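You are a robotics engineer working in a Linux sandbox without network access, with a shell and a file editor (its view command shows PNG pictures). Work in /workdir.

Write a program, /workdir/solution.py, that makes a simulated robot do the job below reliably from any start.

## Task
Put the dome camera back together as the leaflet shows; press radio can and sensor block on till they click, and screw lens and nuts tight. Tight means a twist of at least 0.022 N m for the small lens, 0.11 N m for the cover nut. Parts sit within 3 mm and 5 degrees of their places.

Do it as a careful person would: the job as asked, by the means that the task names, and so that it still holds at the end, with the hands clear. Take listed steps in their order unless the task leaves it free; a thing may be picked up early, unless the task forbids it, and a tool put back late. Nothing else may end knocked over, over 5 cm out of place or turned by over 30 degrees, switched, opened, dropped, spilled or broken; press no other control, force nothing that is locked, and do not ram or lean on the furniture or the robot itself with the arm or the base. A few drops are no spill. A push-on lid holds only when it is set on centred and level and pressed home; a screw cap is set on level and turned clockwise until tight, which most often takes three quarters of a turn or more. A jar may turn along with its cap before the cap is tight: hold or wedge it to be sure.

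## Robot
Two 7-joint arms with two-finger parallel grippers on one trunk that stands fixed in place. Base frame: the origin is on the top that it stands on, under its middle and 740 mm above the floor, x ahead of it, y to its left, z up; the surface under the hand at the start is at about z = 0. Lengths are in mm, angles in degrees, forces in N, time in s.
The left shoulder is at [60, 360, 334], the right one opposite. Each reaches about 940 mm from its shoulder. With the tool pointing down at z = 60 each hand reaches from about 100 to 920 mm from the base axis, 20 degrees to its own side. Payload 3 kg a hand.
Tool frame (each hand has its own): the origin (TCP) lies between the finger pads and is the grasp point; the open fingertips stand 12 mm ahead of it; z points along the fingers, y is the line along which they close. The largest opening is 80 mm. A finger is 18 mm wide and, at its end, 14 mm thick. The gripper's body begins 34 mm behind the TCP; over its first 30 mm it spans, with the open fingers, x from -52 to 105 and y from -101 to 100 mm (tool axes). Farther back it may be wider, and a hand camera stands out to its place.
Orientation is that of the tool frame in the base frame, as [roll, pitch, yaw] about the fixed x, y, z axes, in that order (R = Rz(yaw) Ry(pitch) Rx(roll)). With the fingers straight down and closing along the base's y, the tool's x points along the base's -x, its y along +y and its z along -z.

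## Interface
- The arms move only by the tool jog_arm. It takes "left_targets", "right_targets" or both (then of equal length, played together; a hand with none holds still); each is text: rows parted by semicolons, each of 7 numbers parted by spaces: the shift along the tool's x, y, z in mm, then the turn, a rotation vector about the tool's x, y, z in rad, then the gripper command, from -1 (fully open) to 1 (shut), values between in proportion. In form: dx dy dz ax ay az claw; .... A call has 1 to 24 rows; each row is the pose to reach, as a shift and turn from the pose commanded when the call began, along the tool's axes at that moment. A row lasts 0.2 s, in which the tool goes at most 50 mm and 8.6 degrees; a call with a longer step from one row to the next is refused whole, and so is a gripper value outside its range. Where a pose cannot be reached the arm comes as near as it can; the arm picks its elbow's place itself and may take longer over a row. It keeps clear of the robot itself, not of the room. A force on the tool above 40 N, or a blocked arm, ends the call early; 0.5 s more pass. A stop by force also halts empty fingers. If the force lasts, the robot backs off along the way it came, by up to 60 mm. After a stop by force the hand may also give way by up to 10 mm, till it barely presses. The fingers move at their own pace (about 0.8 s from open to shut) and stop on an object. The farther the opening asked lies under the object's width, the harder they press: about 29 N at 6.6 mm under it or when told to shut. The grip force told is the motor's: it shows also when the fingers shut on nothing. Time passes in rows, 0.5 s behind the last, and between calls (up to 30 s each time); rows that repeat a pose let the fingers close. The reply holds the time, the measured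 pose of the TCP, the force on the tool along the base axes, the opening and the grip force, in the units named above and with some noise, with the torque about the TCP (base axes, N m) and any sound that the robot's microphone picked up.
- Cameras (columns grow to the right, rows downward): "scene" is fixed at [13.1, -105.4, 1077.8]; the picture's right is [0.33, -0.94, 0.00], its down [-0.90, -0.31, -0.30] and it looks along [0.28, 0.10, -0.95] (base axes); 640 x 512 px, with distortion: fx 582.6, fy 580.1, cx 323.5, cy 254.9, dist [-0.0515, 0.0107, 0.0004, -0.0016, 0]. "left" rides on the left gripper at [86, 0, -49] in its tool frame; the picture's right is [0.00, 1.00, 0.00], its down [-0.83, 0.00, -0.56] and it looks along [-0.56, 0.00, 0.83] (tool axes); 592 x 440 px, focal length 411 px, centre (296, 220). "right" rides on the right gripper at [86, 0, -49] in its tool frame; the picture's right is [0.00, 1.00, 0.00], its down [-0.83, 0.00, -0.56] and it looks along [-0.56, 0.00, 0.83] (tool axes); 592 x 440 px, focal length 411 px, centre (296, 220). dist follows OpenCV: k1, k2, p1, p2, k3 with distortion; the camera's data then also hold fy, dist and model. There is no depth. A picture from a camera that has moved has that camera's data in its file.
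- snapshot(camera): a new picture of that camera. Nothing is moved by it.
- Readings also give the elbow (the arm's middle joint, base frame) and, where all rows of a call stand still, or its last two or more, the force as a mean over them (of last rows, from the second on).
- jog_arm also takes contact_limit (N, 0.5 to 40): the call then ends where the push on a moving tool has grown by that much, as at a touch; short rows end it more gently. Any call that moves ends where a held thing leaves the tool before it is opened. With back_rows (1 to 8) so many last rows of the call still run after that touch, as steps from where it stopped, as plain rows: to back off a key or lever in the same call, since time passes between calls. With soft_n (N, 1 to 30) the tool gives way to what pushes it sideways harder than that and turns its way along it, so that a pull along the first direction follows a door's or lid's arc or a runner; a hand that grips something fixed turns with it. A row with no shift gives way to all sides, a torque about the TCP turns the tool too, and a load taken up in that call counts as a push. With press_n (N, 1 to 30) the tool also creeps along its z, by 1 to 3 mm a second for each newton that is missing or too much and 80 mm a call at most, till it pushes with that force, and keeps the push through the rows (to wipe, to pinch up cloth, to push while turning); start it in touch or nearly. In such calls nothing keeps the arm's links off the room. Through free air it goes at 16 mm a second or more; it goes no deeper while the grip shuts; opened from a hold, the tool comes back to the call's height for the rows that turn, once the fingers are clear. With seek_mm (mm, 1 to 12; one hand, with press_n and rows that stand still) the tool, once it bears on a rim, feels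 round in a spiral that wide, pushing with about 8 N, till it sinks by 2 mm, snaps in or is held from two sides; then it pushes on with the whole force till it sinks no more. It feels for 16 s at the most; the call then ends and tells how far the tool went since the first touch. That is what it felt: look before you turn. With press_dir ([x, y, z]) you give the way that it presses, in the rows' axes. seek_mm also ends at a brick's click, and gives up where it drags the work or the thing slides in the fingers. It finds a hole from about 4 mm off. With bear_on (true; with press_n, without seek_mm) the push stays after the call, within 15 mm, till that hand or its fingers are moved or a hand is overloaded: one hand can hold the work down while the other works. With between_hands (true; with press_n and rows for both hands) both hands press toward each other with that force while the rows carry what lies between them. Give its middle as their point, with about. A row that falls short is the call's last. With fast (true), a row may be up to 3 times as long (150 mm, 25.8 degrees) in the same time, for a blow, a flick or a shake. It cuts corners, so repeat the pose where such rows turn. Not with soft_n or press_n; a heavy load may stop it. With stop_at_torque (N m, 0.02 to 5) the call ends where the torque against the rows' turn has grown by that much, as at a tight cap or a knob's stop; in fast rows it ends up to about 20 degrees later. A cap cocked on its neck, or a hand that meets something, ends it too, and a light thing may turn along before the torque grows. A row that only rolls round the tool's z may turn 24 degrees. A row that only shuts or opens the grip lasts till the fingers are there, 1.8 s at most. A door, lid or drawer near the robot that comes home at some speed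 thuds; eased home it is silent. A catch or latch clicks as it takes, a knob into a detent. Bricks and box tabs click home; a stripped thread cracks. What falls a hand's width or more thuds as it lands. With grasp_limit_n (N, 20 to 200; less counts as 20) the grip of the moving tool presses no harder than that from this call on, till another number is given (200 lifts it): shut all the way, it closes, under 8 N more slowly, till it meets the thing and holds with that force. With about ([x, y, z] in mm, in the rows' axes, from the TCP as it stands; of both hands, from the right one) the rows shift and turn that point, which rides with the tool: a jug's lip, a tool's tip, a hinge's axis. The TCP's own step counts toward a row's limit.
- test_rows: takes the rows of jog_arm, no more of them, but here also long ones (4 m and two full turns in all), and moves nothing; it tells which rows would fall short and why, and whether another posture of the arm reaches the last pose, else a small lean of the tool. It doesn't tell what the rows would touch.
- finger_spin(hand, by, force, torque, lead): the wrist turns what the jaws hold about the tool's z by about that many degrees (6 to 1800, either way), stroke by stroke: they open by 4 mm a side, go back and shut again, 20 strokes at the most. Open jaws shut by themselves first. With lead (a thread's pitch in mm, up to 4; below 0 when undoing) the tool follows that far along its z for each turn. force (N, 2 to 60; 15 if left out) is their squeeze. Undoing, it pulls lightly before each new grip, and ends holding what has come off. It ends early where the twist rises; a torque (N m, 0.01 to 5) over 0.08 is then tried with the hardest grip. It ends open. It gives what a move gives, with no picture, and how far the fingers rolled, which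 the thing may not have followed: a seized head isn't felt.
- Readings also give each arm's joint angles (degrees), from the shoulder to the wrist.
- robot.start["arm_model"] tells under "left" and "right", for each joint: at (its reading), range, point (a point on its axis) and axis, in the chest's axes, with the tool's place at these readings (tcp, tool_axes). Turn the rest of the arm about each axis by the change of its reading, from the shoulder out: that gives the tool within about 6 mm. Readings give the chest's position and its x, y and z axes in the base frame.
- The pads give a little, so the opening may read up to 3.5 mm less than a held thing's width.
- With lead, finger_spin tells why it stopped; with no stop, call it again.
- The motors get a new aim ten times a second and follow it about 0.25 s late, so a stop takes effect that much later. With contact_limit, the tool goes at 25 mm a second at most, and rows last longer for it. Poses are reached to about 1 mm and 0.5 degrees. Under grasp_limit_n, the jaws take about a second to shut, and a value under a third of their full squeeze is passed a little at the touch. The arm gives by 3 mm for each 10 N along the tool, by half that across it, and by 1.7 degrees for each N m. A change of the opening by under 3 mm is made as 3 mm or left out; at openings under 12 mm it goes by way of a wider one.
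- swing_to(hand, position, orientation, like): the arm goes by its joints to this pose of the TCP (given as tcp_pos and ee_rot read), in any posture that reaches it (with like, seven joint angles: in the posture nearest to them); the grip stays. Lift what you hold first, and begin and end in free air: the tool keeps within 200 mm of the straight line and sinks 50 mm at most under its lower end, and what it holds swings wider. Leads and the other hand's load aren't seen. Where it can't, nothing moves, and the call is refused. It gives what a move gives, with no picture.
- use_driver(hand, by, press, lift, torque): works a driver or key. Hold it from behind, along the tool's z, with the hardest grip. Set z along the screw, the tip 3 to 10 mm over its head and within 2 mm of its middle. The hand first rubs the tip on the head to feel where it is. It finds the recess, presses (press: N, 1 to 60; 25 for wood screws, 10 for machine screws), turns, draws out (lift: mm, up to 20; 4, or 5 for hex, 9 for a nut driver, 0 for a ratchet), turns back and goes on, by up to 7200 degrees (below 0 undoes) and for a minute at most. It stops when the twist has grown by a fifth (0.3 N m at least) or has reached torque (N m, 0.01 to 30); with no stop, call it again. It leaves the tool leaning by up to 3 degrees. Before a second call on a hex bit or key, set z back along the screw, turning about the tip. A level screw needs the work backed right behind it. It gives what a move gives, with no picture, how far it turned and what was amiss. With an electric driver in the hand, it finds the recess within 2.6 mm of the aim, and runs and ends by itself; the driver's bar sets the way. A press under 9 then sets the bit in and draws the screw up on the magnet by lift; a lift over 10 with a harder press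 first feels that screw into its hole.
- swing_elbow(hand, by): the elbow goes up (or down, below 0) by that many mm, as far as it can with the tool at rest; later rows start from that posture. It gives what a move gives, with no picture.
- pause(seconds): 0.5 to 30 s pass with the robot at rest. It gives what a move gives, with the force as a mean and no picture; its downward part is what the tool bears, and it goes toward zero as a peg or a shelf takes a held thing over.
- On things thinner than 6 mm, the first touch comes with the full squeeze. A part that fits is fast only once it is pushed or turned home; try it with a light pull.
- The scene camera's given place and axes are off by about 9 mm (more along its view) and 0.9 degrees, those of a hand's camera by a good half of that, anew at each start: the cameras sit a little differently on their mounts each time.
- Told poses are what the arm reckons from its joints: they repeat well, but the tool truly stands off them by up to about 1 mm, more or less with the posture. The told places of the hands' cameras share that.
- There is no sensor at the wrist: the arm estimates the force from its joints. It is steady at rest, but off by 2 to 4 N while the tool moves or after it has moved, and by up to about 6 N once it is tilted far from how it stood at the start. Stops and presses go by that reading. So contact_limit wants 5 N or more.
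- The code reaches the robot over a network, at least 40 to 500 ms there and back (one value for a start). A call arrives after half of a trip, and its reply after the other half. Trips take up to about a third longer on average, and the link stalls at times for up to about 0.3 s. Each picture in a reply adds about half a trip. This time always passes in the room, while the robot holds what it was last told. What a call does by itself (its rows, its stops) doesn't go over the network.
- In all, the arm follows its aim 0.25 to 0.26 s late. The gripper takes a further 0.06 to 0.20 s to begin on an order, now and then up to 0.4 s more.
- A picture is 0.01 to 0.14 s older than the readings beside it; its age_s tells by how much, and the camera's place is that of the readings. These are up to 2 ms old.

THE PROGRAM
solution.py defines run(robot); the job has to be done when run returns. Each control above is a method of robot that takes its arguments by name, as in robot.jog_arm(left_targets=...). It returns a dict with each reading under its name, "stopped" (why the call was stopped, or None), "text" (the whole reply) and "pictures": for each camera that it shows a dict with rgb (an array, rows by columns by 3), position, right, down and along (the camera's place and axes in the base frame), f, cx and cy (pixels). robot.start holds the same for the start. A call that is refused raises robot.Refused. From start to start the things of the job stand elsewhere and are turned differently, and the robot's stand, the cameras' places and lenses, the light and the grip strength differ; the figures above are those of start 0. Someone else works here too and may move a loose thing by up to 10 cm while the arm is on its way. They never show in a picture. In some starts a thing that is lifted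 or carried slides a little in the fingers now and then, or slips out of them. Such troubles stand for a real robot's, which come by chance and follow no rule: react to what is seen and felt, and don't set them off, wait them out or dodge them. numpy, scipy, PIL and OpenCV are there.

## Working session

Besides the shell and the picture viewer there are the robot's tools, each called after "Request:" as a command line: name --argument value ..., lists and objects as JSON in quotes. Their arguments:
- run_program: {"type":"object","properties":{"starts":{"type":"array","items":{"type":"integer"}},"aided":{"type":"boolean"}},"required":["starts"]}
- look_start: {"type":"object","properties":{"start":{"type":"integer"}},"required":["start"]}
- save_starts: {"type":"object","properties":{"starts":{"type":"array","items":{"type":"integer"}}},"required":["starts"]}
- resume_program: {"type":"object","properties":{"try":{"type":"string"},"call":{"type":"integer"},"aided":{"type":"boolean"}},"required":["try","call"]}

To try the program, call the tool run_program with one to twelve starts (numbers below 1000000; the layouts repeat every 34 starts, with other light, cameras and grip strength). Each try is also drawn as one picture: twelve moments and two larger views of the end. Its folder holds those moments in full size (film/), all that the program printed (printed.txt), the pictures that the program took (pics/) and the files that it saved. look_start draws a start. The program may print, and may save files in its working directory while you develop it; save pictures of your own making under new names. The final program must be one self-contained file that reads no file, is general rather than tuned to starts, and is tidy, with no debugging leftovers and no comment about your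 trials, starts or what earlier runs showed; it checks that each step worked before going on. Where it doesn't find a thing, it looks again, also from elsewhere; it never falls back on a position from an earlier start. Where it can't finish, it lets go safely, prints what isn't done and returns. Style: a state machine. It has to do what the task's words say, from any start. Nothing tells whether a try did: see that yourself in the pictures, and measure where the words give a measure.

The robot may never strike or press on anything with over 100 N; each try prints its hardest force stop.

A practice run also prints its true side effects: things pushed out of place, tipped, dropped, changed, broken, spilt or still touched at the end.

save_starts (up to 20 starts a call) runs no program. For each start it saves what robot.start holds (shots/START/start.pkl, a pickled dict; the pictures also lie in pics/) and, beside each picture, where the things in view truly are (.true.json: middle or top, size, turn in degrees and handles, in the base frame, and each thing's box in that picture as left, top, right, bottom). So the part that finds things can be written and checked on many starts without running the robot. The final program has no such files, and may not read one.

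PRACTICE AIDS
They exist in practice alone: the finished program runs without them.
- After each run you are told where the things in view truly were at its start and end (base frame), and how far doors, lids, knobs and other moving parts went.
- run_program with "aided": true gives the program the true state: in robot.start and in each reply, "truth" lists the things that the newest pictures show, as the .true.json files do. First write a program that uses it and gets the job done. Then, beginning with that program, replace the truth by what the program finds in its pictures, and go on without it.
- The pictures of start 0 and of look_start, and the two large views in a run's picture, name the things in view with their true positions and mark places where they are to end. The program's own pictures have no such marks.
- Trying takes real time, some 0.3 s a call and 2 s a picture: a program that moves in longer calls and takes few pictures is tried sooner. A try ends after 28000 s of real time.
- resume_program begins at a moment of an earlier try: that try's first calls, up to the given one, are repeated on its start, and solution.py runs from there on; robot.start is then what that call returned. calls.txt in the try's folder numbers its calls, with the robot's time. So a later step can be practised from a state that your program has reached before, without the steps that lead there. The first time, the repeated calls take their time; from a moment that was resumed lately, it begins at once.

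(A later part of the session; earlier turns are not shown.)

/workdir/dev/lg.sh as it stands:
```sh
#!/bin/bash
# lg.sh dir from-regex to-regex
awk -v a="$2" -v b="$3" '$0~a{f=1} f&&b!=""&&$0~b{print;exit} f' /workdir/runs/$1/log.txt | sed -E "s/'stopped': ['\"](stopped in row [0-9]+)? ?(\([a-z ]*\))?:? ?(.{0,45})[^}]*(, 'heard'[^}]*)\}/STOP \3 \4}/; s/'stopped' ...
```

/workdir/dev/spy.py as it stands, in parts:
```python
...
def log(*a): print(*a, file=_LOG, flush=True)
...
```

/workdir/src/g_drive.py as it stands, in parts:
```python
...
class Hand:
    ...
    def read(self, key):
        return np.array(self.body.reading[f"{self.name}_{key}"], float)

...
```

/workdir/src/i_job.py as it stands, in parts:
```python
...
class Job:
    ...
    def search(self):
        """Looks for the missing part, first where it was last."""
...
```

View /workdir/pics/m.png

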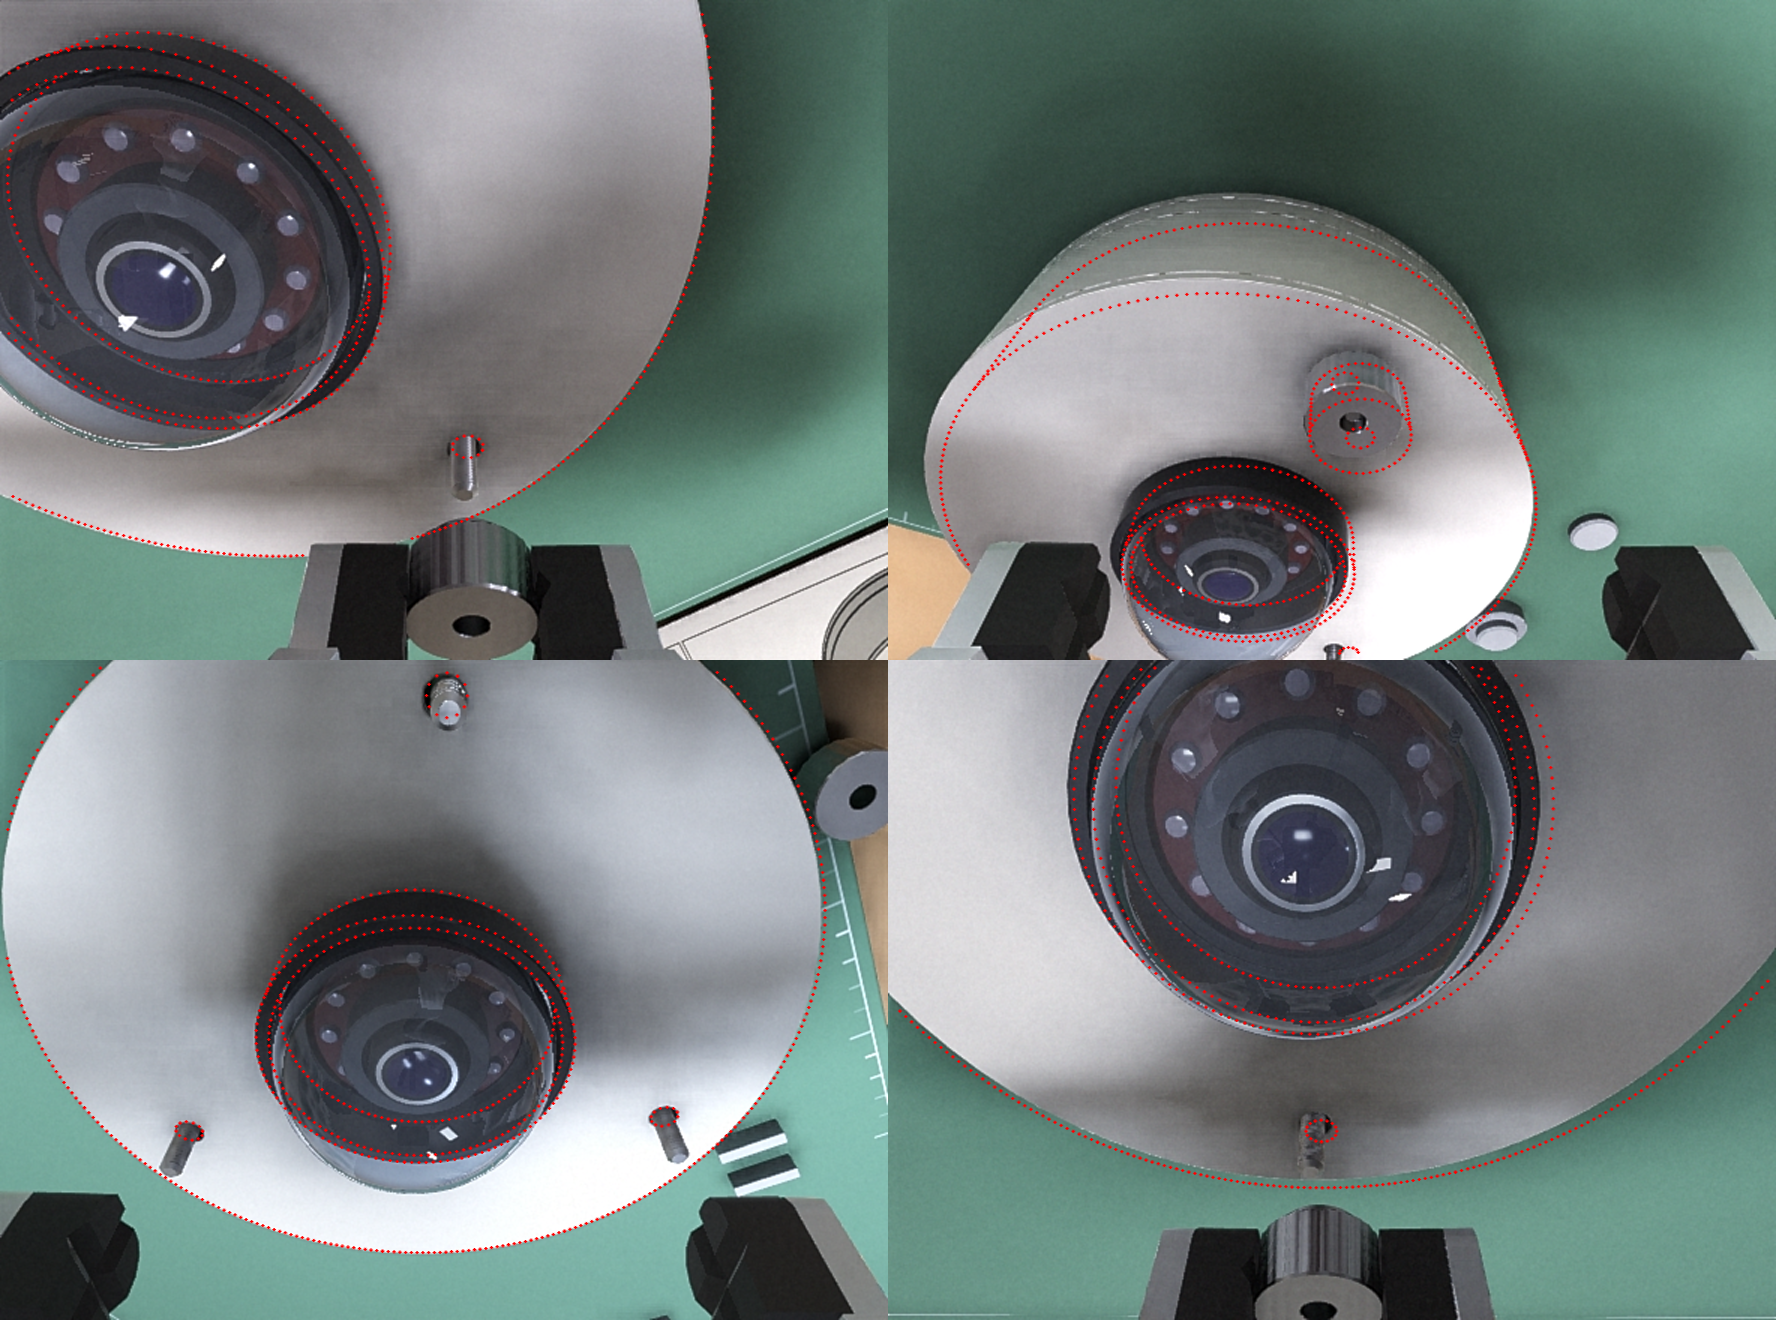

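```bash
cd /workdir; grep -n "passed its limit" runs/018_start22/log.txt | cut -c1-200; cat > dev/t25.py <<'E'
import re,sys,numpy as np
np.set_printoptions(precision=1,suppress=True,linewidth=200,sign=' ')
for run in sys.argv[1:]:
    L=open(f'/workdir/runs/{run}/log.txt').read().split('\n')
    for i,l in enumerate(L):
        if l.startswith('ALIGN'):
            P=[];name=l[7:16]
            for m in L[i+1:]:
                if m.startswith(('RELOC','RECOV')): P=[];break
                r=re.search(r'#\d+ \S+ (\w+) (\w) .*p\[([^]]*)\]',m)
                if r: P.append((r[1],np.array(r[3].split(),float))); h=r[2]
                if 'sink' in m: break
            if P:
                ref=P[5][1]
                print(run[-4:],name,h,' '.join(('' if k=='jog_a' else '~')+str((p-ref)[:2]) for k,p in P[2:8]),m[7:])
E
python3 dev/t25.py 018_start22 018_start14 018_start1
```

```text
423:  #281 464.8 jog_a r {'contact_limit': 6.0} p[ 264.1 -104.7   39. ] r[179.7, 0.0, -29.4] F[-1.0, -0.5, -0.2] T[0.06, -0.2, -0.14] g11.2/34.1 {'stopped': 'stopped in row 9 (right hand): the force o
rt22 loudspeak l [-0.5  0.9] ~[-0.5  0.8] [ 0.1 -0.1] ~[ 0.  0.] [ 0.2  0.9]  True height 0.2
rt22 desiccant r [ 0.3 -0.8] ~[ 0.3 -0.7] [ 0.   0.2] ~[ 0.  0.] [ 0.  -0.2] ~[ 0.  -0.1]  False height 2.4
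rt22 power boa r [ 0.4  0.2] ~[ 0.1  0.1] [ 0.1  0.1] ~[ 0.  0.] [ 0.2 -0.1]  True height 0.9
rt22 brass spa l [ 0.4 -0.5] ~[ 0.5 -0.4] [ 0.9  0.3] ~[ 0.  0.] [ 0.4 -0.2] [ 0.5 -0.2]  True height 0.1
rt22 brass spa r [ 0.6  0.4] ~[ 0.5  0.3] [-0.1 -0.1] ~[ 0.  0.] [ 0.2  0.3] [-0.1  0.1]  True height 0.6
rt22 brass spa r [-0.5 -0.1] ~[-0.5 -0.1] [ 0.2  0.2] ~[ 0.  0.] [ 0.5 -0.1] [ 0.3  0.1]  True height 0.8
rt22 mainboard r [-1.  -0.4] ~[-1.  -0.3] [ 0.1  0.1] ~[ 0.  0.] [-0.7 -0.4] ~[-0.7 -0.3]  False height 32.4
rt22 sensor bl r [ 0.2 -0.3] ~[ 0.1 -0.4] [ 0.1  0. ] ~[ 0.  0.] [ 0.4  0. ]  True height 1.2
rt22 radio can l [ 0.3 -1.3] ~[ 0.4 -0.9] [-0.1  0.1] ~[ 0.  0.] [ 0.  -0.5]  True height 1.4
rt22 small len r [ 0.   0.3] ~[ 0.1  0.3] [ 0.  -0.1] ~[ 0.  0.] [-0.4 -0.2]  True height 2.2
rt22 infrared  l [ 0.8 -0.3] ~[ 0.8 -0.4] [-0.1 -0.1] ~[ 0.  0.] [ 0.2 -0.1]  True height -0.2
rt22 lens hood r [-0.3  0. ] ~[-0.3  0.1] [ 0.  0.] ~[ 0.  0.] [-0.5  0.8]  True height -0.3
rt22 black lin r [ 2.1  0.5] ~[ 2.1  0.6] [ 0.1  0. ] ~[ 0.  0.] [ 0.7  0.3]  True height 0.1
rt22 clear bub r [ 0.3 -0.3] ~[ 0.1  0. ] [-0.1  0. ] ~[ 0.  0.] [-0.2  0.6]  True height 0.1
rt22 dome cove r [-0.6  0.7] ~[-0.6  0.7] [ 0.1  0. ] ~[ 0.  0.] [-0.1  0.7] [-0.2  0.4]  True height 0.5
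rt22 cover nut l [-0.6 -0.6] ~[-0.8 -0.7] [ 0.  0.] ~[ 0.  0.] [-0.9 -1. ] ~[-0.8 -0.9]  False height 10.4
rt14 loudspeak l [ 0.  -0.1] ~[ 0.  -0.1] [ 0.  0.] ~[ 0.  0.] [ 0.   0.1]  True height 0.3
rt14 desiccant l [ 0.4  0.7] ~[ 0.   0.7] [-0.1  0. ] ~[ 0.  0.] [-0.5 -0.2] ~[-0.4 -0.2]  False height 3.4
rt14 power boa r [-0.1  1.4] ~[-0.2  1.4] [ 0.  0.] ~[ 0.  0.] [ 0.1  0.3] ~[ 0.   0.2]  False height 5.8
rt14 brass spa l [-0.1 -1.5] ~[-0.1 -1.4] [ 0.   0.3] ~[ 0.  0.] [-0.1 -0.2] [-0.2 -0.4]  True height 0.8
rt14 brass spa r [-0.4  0.7] ~[-0.4  0.6] [ 0.1 -0.2] ~[ 0.  0.] [ 0.2  0.7] [-0.4  0.3]  True height 1.2
rt14 brass spa l [ 0.9 -0.4] ~[ 1.1 -0.2] [-0.1  0. ] ~[ 0.  0.] [ 1.3  0.6] [ 1.1  0.2]  True height 0.3
rt14 mainboard l [ 0.2 -0.1] ~[ 0.1  0. ] [ 0.  0.] ~[ 0.  0.] [-0.1 -0.3]  True height -0.2
rt14 sensor bl l [-0.1  0. ] ~[-0.1  0.1] [-0.1  0.1] ~[ 0.  0.] [-0.1  0. ]  True height 1.4
rt14 radio can l [-1.  -0.5] ~[-1.1 -0.4] [ 0.   0.2] ~[ 0.  0.] [-0.2  0. ] ~[-0.3 -0.1]  False height 4.3
rt14 small len l [-0.5 -1.1] ~[-0.4 -1.1] [ 0.  0.] ~[ 0.  0.] [-0.1 -0.8]  True height 2.0
rt14 infrared  l [ 0.2 -0.1] ~[ 0.1 -0.2] [ 0.1 -0.1] ~[ 0.  0.] [ 0.3 -0.2]  True height -0.1
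rt14 lens hood l [-0.1  0.1] ~[ 0.1  0. ] [ 0.2  0. ] ~[ 0.  0.] [ 0.4 -0.1]  True height -0.1
rt14 black lin l [-0.1 -0.1] ~[-0.3 -0.1] [ 0.  -0.1] ~[ 0.  0.] [ 0.2 -0.7]  True height 0.5
rt14 clear bub l [ 1.1 -1.6] ~[ 1.2 -1.6] [ 0.   0.1] ~[ 0.  0.] [ 0.1  0.2]  True height 0.1
rt14 dome cove r [-0.1  0. ] ~[-0.1  0. ] [ 0.   0.1] ~[ 0.  0.] [-0.2  0.1] [-0.2 -0.7]  True height 0.7
art1 loudspeak l [ 0.  0.] ~[ 0.1  0. ] [ 0.  -0.1] ~[ 0.  0.] [-0.2 -0.6]  True height 0.2
art1 desiccant l [-1.   0.6] ~[-1.   0.6] [ 0.1 -0.1] ~[ 0.  0.] [ 0.   0.1]  True height 0.1
art1 power boa l [-0.4 -0.4] ~[-0.3 -0.4] [-0.1 -0.1] ~[ 0.  0.] [ 0.  -0.2]  True height 0.8
art1 brass spa r [ 1.  -0.5] ~[ 1.  -0.3] [-0.1 -0.1] ~[ 0.  0.] [ 0.  -0.3] [ 0.5 -0.2]  True height 0.3
art1 brass spa l [-0.3 -0.5] ~[-0.3 -0.4] [ 0.1  0.1] ~[ 0.  0.] [ 0.  -0.1] [-0.1 -0.3]  True height 0.3
art1 brass spa l [ 0.7  1.2] ~[ 0.7  1. ] [-0.1  0. ] ~[ 0.  0.] [ 0.1 -0.3] [ 0.3 -0.4]  False height 2.1
art1 mainboard l [-0.4 -1.3] ~[-0.4 -1.2] [ 0.1  0.1] ~[ 0.  0.] [ 0.  -1.3]  True height -0.2
art1 sensor bl l [ 1.  -0.6] ~[ 1.  -0.7] [-0.1  0.1] ~[ 0.  0.] [ 0.5 -0.4]  True height 1.8
art1 radio can l [-0.2 -0.2] ~[-0.1 -0.1] [-0.2  0.1] ~[ 0.  0.] [ 0.1  0. ]  True height -0.0
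art1 small len l [-0.1 -0.2] ~[-0.1 -0.1] [ 0.  -0.2] ~[ 0.  0.] [ 0.  -0.2]  True height 1.6
art1 infrared  l [-0.2 -0.4] ~[-0.2 -0.3] [ 0.  0.] ~[ 0.  0.] [-0.1 -0.5]  True height 0.1
art1 lens hood l [-0.2 -0.8] ~[-0.1 -0.9] [ 0.2  0.2] ~[ 0.  0.] [ 0.3  0.3]  True height 0.3
art1 black lin l [ 0.9  0.7] ~[ 0.9  0.9] [-0.1 -0.2] ~[ 0.  0.] [ 0.3 -0.3]  True height 0.9
art1 clear bub l [-1.  -0.6] ~[-0.9 -0.6] [ 0.1 -0.2] ~[ 0.  0.] [-0.3 -0.3]  True height 0.2
art1 dome cove r [ 0.8 -0.7] ~[ 1.  -0.5] [ 0.1  0.1] ~[ 0.  0.] [ 1.   0.1] [ 0.9  0.5]  True height 1.2
art1 cover nut r [-0.2 -0.1] ~[-0.2 -0.1] [ 0.  -0.2] ~[ 0.  0.] [ 0.   0.1] ~[ 0.   0.1]  False height 10.8
art1 cover nut l [-0.1  0. ] ~[-0.1  0. ] [ 0.  -0.2] ~[ 0.  0.] [ 0.  -0.4] ~[ 0.  -0.4]  False height 12.6
```

```bash
cd /workdir; sed -n '396,440p' runs/018_start22/log.txt | grep -v pause | sed -E "s/'stopped': ['\"](stopped in row [0-9]+)? ?(\([a-z ]*\))?:? ?(.{0,45}).*/STOP \3/; s/array//g" | cut -c1-200; FULL=1 W=260 dev/lg.sh 018_start1 "VERIFY .cover nut" "RELOCATE" | sed -E 's/ r\[([^,]*), ([^,]*), ([^]]*)\]/ r\1,\2,\3/; s/ T\[[^]]*\]//' | cut -c1-190 | grep -v "via\|PIC\|swing" | head -75
```

```text
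  PIC v049
  recognised True brass spacer [218.64 272.31   8.  ] y-28.1 t0.0 1.05
  plan ('right', True, 157, 12.7, 30, ([218.64, 272.31,  32.5 ]), ([ 0.,  0., -1.]), 81, ([ 264.34, -105.  ,   38.5 ]), ([ 0.,  0., -1.]))
PICK [brass spacer] real 756
  #264 438.3 jog_a r  p[218.3 272.9  92.1] r[-179.9, -0.1, -58.1] F[-0.8, -3.0, -0.6] T[0.14, 0.03, -0.16] g22.4/0.1 
  #265 439.6 jog_a r  p[218.  272.5  58.2] r[179.7, 0.2, -58.0] F[0.2, -2.9, -1.0] T[0.28, 0.12, -0.02] g22.4/0.0 
  #266 441.0 jog_a r {'contact_limit': 6.0} p[219.2 271.6  38.4] r[-179.9, 0.0, -58.1] F[-0.2, -0.4, 0.0] T[0.16, 0.1, 0.02] g22.4/0.1 
  #267 442.3 jog_a r {'contact_limit': 6.0} p[218.3 272.9  32.7] r[-179.9, 0.1, -58.1] F[-2.3, -2.7, 0.8] T[0.33, -0.12, 0.06] g22.4/0.1 
  #269 444.5 jog_a r {'grasp_limit_n': 200} p[218.4 272.8  32.7] r[-179.9, 0.1, -58.1] F[-2.5, -2.7, 0.8] T[0.33, -0.16, 0.01] g11.2/34.0 
  #270 445.8 jog_a r  p[218.4 272.6  42.7] r[-179.9, 0.1, -58.1] F[-1.2, -0.8, -2.0] T[0.16, 0.22, -0.23] g11.2/34.8 
  #271 447.1 jog_a r  p[218.  272.3 106.7] r[-179.9, 0.0, -58.0] F[-1.3, -1.0, 0.1] T[0.2, 0.08, -0.14] g11.2/34.1 
CARRY [brass spacer] real 776
  #272 449.8 swing r  p[ 263.8 -105.3  106.6] r[179.8, 0.0, -29.4] F[-2.0, 0.5, -1.4] T[-0.14, 0.01, -0.16] g11.2/33.6 
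ALIGN [brass spacer] real 785
  #273 450.6 jog_a r  p[ 263.3 -104.9  102.5] r[-179.9, -0.3, -29.4] F[-1.5, -2.0, -1.7] T[0.21, -0.02, -0.1] g11.2/33.5 
  PIC v050
   held True d [-0.   -0.2  -0.44] sup 0.83 n67
   sight dome base True d [-0.3  -0.06] 0.1 sup 0.69 n697
  #276 453.4 jog_a r  p[ 263.3 -104.9   96.9] r[-179.6, 0.2, -29.4] F[-2.4, -2.7, -0.9] T[0.15, -0.08, -0.07] g11.2/34.0 
  #278 455.6 jog_a r  p[ 264.  -104.6   94.2] r[179.7, 0.0, -29.5] F[-0.4, -1.6, -1.5] T[-0.01, 0.05, -0.16] g11.2/33.7 
INSERT [brass spacer] real 802
  #280 462.2 jog_a r {'contact_limit': 6.0} p[ 264.3 -104.9   52.6] r[179.7, 0.0, -29.4] F[-2.1, -0.1, 0.9] T[0.1, -0.2, 0.07] g11.2/33.9 
  #281 464.8 jog_a r {'contact_limit': 6.0} p[ 264.1 -104.7   39. ] r[179.7, 0.0, -29.4] F[-1.0, -0.5, -0.2] T[0.06, -0.2, -0.14] g11.2/34.1 {STOP the force on the tool passed its limit at 40 
   sink True height 0.8
RELEASE [brass spacer] real 827
  #282 465.9 jog_a r  p[ 264.  -104.8   39. ] r[179.7, 0.0, -29.4] F[-1.0, -0.5, -0.2] T[0.05, -0.19, -0.16] g18.4/0.1 
  #283 467.1 jog_a r  p[ 263.9 -104.9   50.9] r[179.7, 0.0, -29.4] F[-1.8, 0.4, 0.0] T[-0.02, -0.09, -0.12] g18.4/0.1 
  #284 468.2 jog_a r  p[ 263.6 -105.3   92.3] r[179.8, 0.0, -29.4] F[-1.8, -1.5, -0.9] T[0.17, -0.06, -0.16] g18.4/0.0 
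  #285 469.6 jog_a r  p[ 263.6 -105.2   92.1] r[179.7, 0.0, -29.4] F[-1.8, -1.5, -1.0] T[0.17, -0.02, -0.15] g80.0/0.1 
VERIFY [brass spacer] real 840
  PIC v051
   sight dome base True d [-0.09  0.16] -0.0 sup 0.64 n627
   found [0.21 0.26 0.  ] y-0.0 t0.0 0.87 [([264.0, -105.0, 24.0], -6.0, 0, [14.0, 34.0])]
CHOOSE [mainboard] real 843
SEARCH [mainboard] real 843
  #288 474.0 swing r  p[387.4 238.4 249.6] r[180.0, -34.1, 60.1] F[-1.1, -1.5, -0.2] T[0.3, 0.15, -0.18] g80.0/0.1 
  PIC v052
  loose [('blalin', 385, -199, 0, 1.63), ('maimai', 330, 200, 0, 1.16), ('infrin', 247, -191, 0, 1.09), ('senblo', 442, -48, 0, 1.1), ('clebub', 465, -139, 0, 1.25), ('domcov', 384, -403, 0, 1.18), ('
VERIFY [cover nut] real 2300
   sight dome cover True d [3.37 3.66] -0.2 sup 0.60 n404
   found [-0.33 -0.34 -0.  ] y-0.1 t0.0 0.05 []
CHOOSE [cover nut] real 2302
INSPECT [cover nut] real 2302
  identify cover nut 1 [ 149.02 -244.96    0.  ] y-0.0 t0.0 1.38
  recognised True cover nut [ 149.02 -244.96    0.  ] y-0.0 t0.0 1.38
  plan ('left', False, 205, np.float64(19.8), 133, ([ 149.02, -244.86,   16.12]), ([-0.  , -0.41, -0.91]), 44, ([440.17,  -2.19,  24.12]), ([ 0.35, -0.2 , -0.91]))
APPROACH [cover nut] real 2313
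  recognised True cover nut [ 148.97 -245.27   -0.  ] y0.0 t0.0 0.91
  plan ('left', False, 189, np.float64(19.8), 125, ([ 148.97, -245.17,   16.11]), ([ 0.  , -0.41, -0.91]), 35, ([440.17,  -2.19,  24.12]), ([ 0.35, -0.2 , -0.91]))
  #707 1218.3 jog_a l  p[ 150.3 -244.7  115.9] r180.0,24.0,90.0 F[-0.8, 1.0, 0.6] g29.4/0.1 
  #708 1219.9 jog_a l  p[ 148.3 -245.4   41.3] r-179.9,24.0,90.0 F[-1.4, 0.9, 2.0] g29.4/0.1 
  #709 1221.3 jog_a l {cl: 6.0} p[ 149.3 -245.    22.6] r180.0,24.0,90.0 F[-1.7, 0.8, 2.4] g29.4/0.0 
  #710 1222.5 jog_a l {cl: 6.0} p[ 149.6 -245.2   15.3] r180.0,24.0,90.0 F[-1.3, 1.6, 2.9] g29.4/0.2 
  #712 1224.8 jog_a l {'grasp_limit_n': 200} p[ 149.7 -245.3   15.6] r180.0,24.0,90.0 F[-1.3, 1.7, 2.9] g18.7/31.3 
  #713 1226.0 jog_a l  p[ 149.3 -245.3   26.1] r180.0,24.0,90.0 F[-1.8, 1.4, -0.5] g18.7/30.8 
  #714 1227.2 jog_a l  p[ 149.2 -244.6  105.4] r180.0,24.1,90.0 F[-0.8, 1.2, -0.8] g0.0/21.9 {STOP the held thing left the tool; the commanded p}
  SETBACK the left hand was stopped: stopped in row 4 (left hand): the held thing left the tool; the commanded pose is now the measured one
RECOVER [cover nut] real 2330
  #715 1228.2 jog_a l  p[ 149.3 -244.8  105.4] r180.0,24.1,90.0 F[-1.2, 1.1, -0.8] g8.0/0.1 
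  #716 1229.4 jog_a l  p[ 149.2 -244.9  117.6] r180.0,24.1,90.0 F[-1.3, 1.0, 0.0] g8.0/0.0 
  #717 1230.8 jog_a l  p[ 149.2 -244.9  117.5] r180.0,24.1,90.0 F[-1.4, 1.0, 0.0] g80.0/0.1 
INSPECT [cover nut] real 2333
  identify cover nut 1 [ 149.28 -245.34    0.  ] y-0.0 t0.0 1.39
  recognised True cover nut [ 149.28 -245.34    0.  ] y-0.0 t0.0 1.39
  plan ('left', False, 207, np.float64(19.8), 134, ([ 149.28, -245.23,   16.12]), ([-0.  , -0.41, -0.91]), 44, ([440.17,  -2.19,  24.12]), ([ 0.35, -0.2 , -0.91]))
APPROACH [cover nut] real 2341
  recognised True cover nut [ 149.6  -246.04   -0.  ] y0.0 t0.0 0.9
  plan ('left', False, 191, np.float64(19.8), 127, ([ 149.63, -245.94,   16.11]), ([-0.11, -0.39, -0.91]), 35, ([440.17,  -2.19,  24.12]), ([ 0.35, -0.2 , -0.91]))
  #727 1247.9 jog_a l  p[ 148.7 -246.   115.2] r180.0,24.0,75.1 F[-1.1, 0.7, 2.1] g29.6/0.1 
  #728 1249.5 jog_a l  p[ 149.7 -246.    42.2] r180.0,24.0,75.0 F[-1.6, 1.7, 3.0] g29.6/0.1 
  #729 1251.1 jog_a l {cl: 6.0} p[ 150.2 -245.2   21.7] r180.0,24.0,75.0 F[-0.9, 2.0, 3.5] g29.6/0.0 
  #730 1252.1 jog_a l {cl: 6.0} p[ 149.3 -247.3   16.1] r180.0,24.0,75.0 F[-1.4, 1.6, 2.8] g29.6/0.0 
  #732 1254.4 jog_a l {'grasp_limit_n': 200} p[ 149.4 -247.2   16.1] r180.0,24.0,75.1 F[-1.4, 1.5, 2.8] g19.0/31.0 
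  #733 1255.6 jog_a l  p[ 149.6 -246.8   26.6] r180.0,24.0,75.1 F[-0.6, 1.4, -0.3] g19.0/31.2 
  #734 1257.0 jog_a l  p[ 149.3 -246.3  119.6] r180.0,24.0,75.1 F[-1.1, 1.5, 0.0] g19.0/31.2 
CARRY [cover nut] real 2358
SET_DOWN [cover nut] real 2361
   bare True
  #739 1263.0 jog_a l  p[440.4  -2.1  37.9] r179.9,24.0,150.0 F[0.5, 2.3, 1.8] g18.6/31.4 
  #740 1265.0 jog_a l {cl: 5} p[439.9  -2.3  25. ] r179.9,24.0,150.0 F[-0.8, 1.8, 2.5] g18.6/30.8 {STOP the force on the tool changed by as much as w}
  #741 1266.0 jog_a l  p[439.8  -2.3  24.9] r179.9,23.9,149.9 F[-0.6, 1.8, 1.7] g32.5/0.0 
  #742 1267.2 jog_a l  p[439.9  -2.2  37.1] r179.9,23.9,150.0 F[-0.6, 2.3, -0.4] g32.5/0.1 
  #743 1268.2 jog_a l  p[439.3  -2.1 115.5] r-180.0,24.0,149.9 F[0.0, 1.6, -0.5] g32.5/0.1 
  #744 1269.4 jog_a l  p[439.5  -2.3 115.2] r179.9,24.0,150.0 F[-0.2, 1.5, -0.4] g80.0/0.1 
INSPECT [cover nut] real 2376
  identify cover nut 1 [441.84   0.15   8.67] y24.7 t15.3 1.28
  #749 1280.7 jog_a r  p[460.2  10.7 115.6] r180.0,-21.9,-150.0 F[-1.2, -2.2, -0.8] g79.5/0.1 
  identify cover nut 2 [438.52  -1.32   7.99] y-40.0 t0.0 0.98
  recognised True cover nut [438.52  -1.32   7.99] y-40.0 t0.0 0.98
  plan ('left', True, 32, 19.8, 12, ([438.52,  -1.32,  24.49]), ([ 0.,  0., -1.]), 12, ([269.91, -99.11,  72.56]), ([ 0.,  0., -1.]))
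APPROACH [cover nut] real 2394
  recognised True cover nut [438.66  -1.5    8.01] y-40.0 t0.0 0.81
  plan ('left', True, 10, 19.8, 2, ([438.66,  -1.5 ,  24.51]), ([ 0.,  0., -1.]), 4, ([269.91, -99.11,  72.56]), ([ 0.,  0., -1.]))
  #758 1297.5 jog_a l  p[438.   -1.5 114.4] r179.9,0.0,125.1 F[-0.5, 1.7, 2.3] g29.8/0.0 
  #759 1299.1 jog_a l  p[439.2  -1.7  50.6] r180.0,0.0,125.1 F[-1.0, 1.1, 2.3] g29.8/0.0 
  #760 1300.7 jog_a l {cl: 6.0} p[437.9  -1.5  29.8] r180.0,-0.1,124.6 F[-2.2, 1.5, 3.3] g29.8/0.1 
  #761 1301.7 jog_a l {cl: 6.0} p[439.1  -0.7  25. ] r-179.6,0.2,125.2 F[-2.1, 1.5, 2.7] g29.8/0.0 
  #763 1304.1 jog_a l {'grasp_limit_n': 200} p[439.   -0.9  25.1] r-179.6,0.2,125.1 F[-2.0, 1.5, 2.7] g19.0/30.6 
  #764 1305.3 jog_a l  p[439.1  -0.7  34.4] r-179.6,0.2,125.2 F[-0.6, 1.4, -0.1] g19.0/30.9 
  #765 1306.7 jog_a l  p[438.4  -0.9 121.8] r-179.6,0.2,125.1 F[-0.3, 1.0, -0.3] g19.0/30.9 
CARRY [cover nut] real 2414
ALIGN [cover nut] real 2416
  #767 1309.1 jog_a l  p[270.3 -99.2  95.1] r-180.0,-0.1,89.7 F[-0.6, 0.9, 2.7] g19.0/31.2 
   held True d [-0.    0.04 -0.25] sup 0.62 n103
   sight dome cover True d [1.24 1.73] -0.8 sup 0.50 n340
  #770 1311.6 jog_a l  p[271.3 -99.9  90. ] r-180.0,-0.1,89.7 F[-0.7, 0.7, 2.6] g19.0/31.1 
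  #772 1313.5 jog_a l  p[ 271.4 -100.1   86.9] r-180.0,0.0,89.7 F[-0.7, 0.7, 2.4] g19.0/31.3 
INSERT [cover nut] real 2424
  #774 1315.9 jog_a l {cl: 6.0} p[ 271.4 -100.3   85.2] r-180.0,-0.1,89.7 F[-0.7, 1.4, 2.9] g19.0/30.8 {STOP the force on the tool changed by as much as w}
   held True d [ 0.   -0.03 -0.26] sup 0.61 n103
   sink False height 12.6
  #777 1325.6 jog_a l {'press_n': 8, 'seek_mm': 3} p[ 272.5 -101.9   74.1] r179.9,0.5,89.6 F[-0.9, 2.7, 2.7] g19.0/30.7 {STOP it sank and bears again, or is held from two }
     TEXT left joints allow a turn about the tool's z of: [230.0, -180.0] | the left tool went since the first touch: [1.7, -0.5, -7.8] | stopped in row 2 (left hand): it sank and bears agai
```

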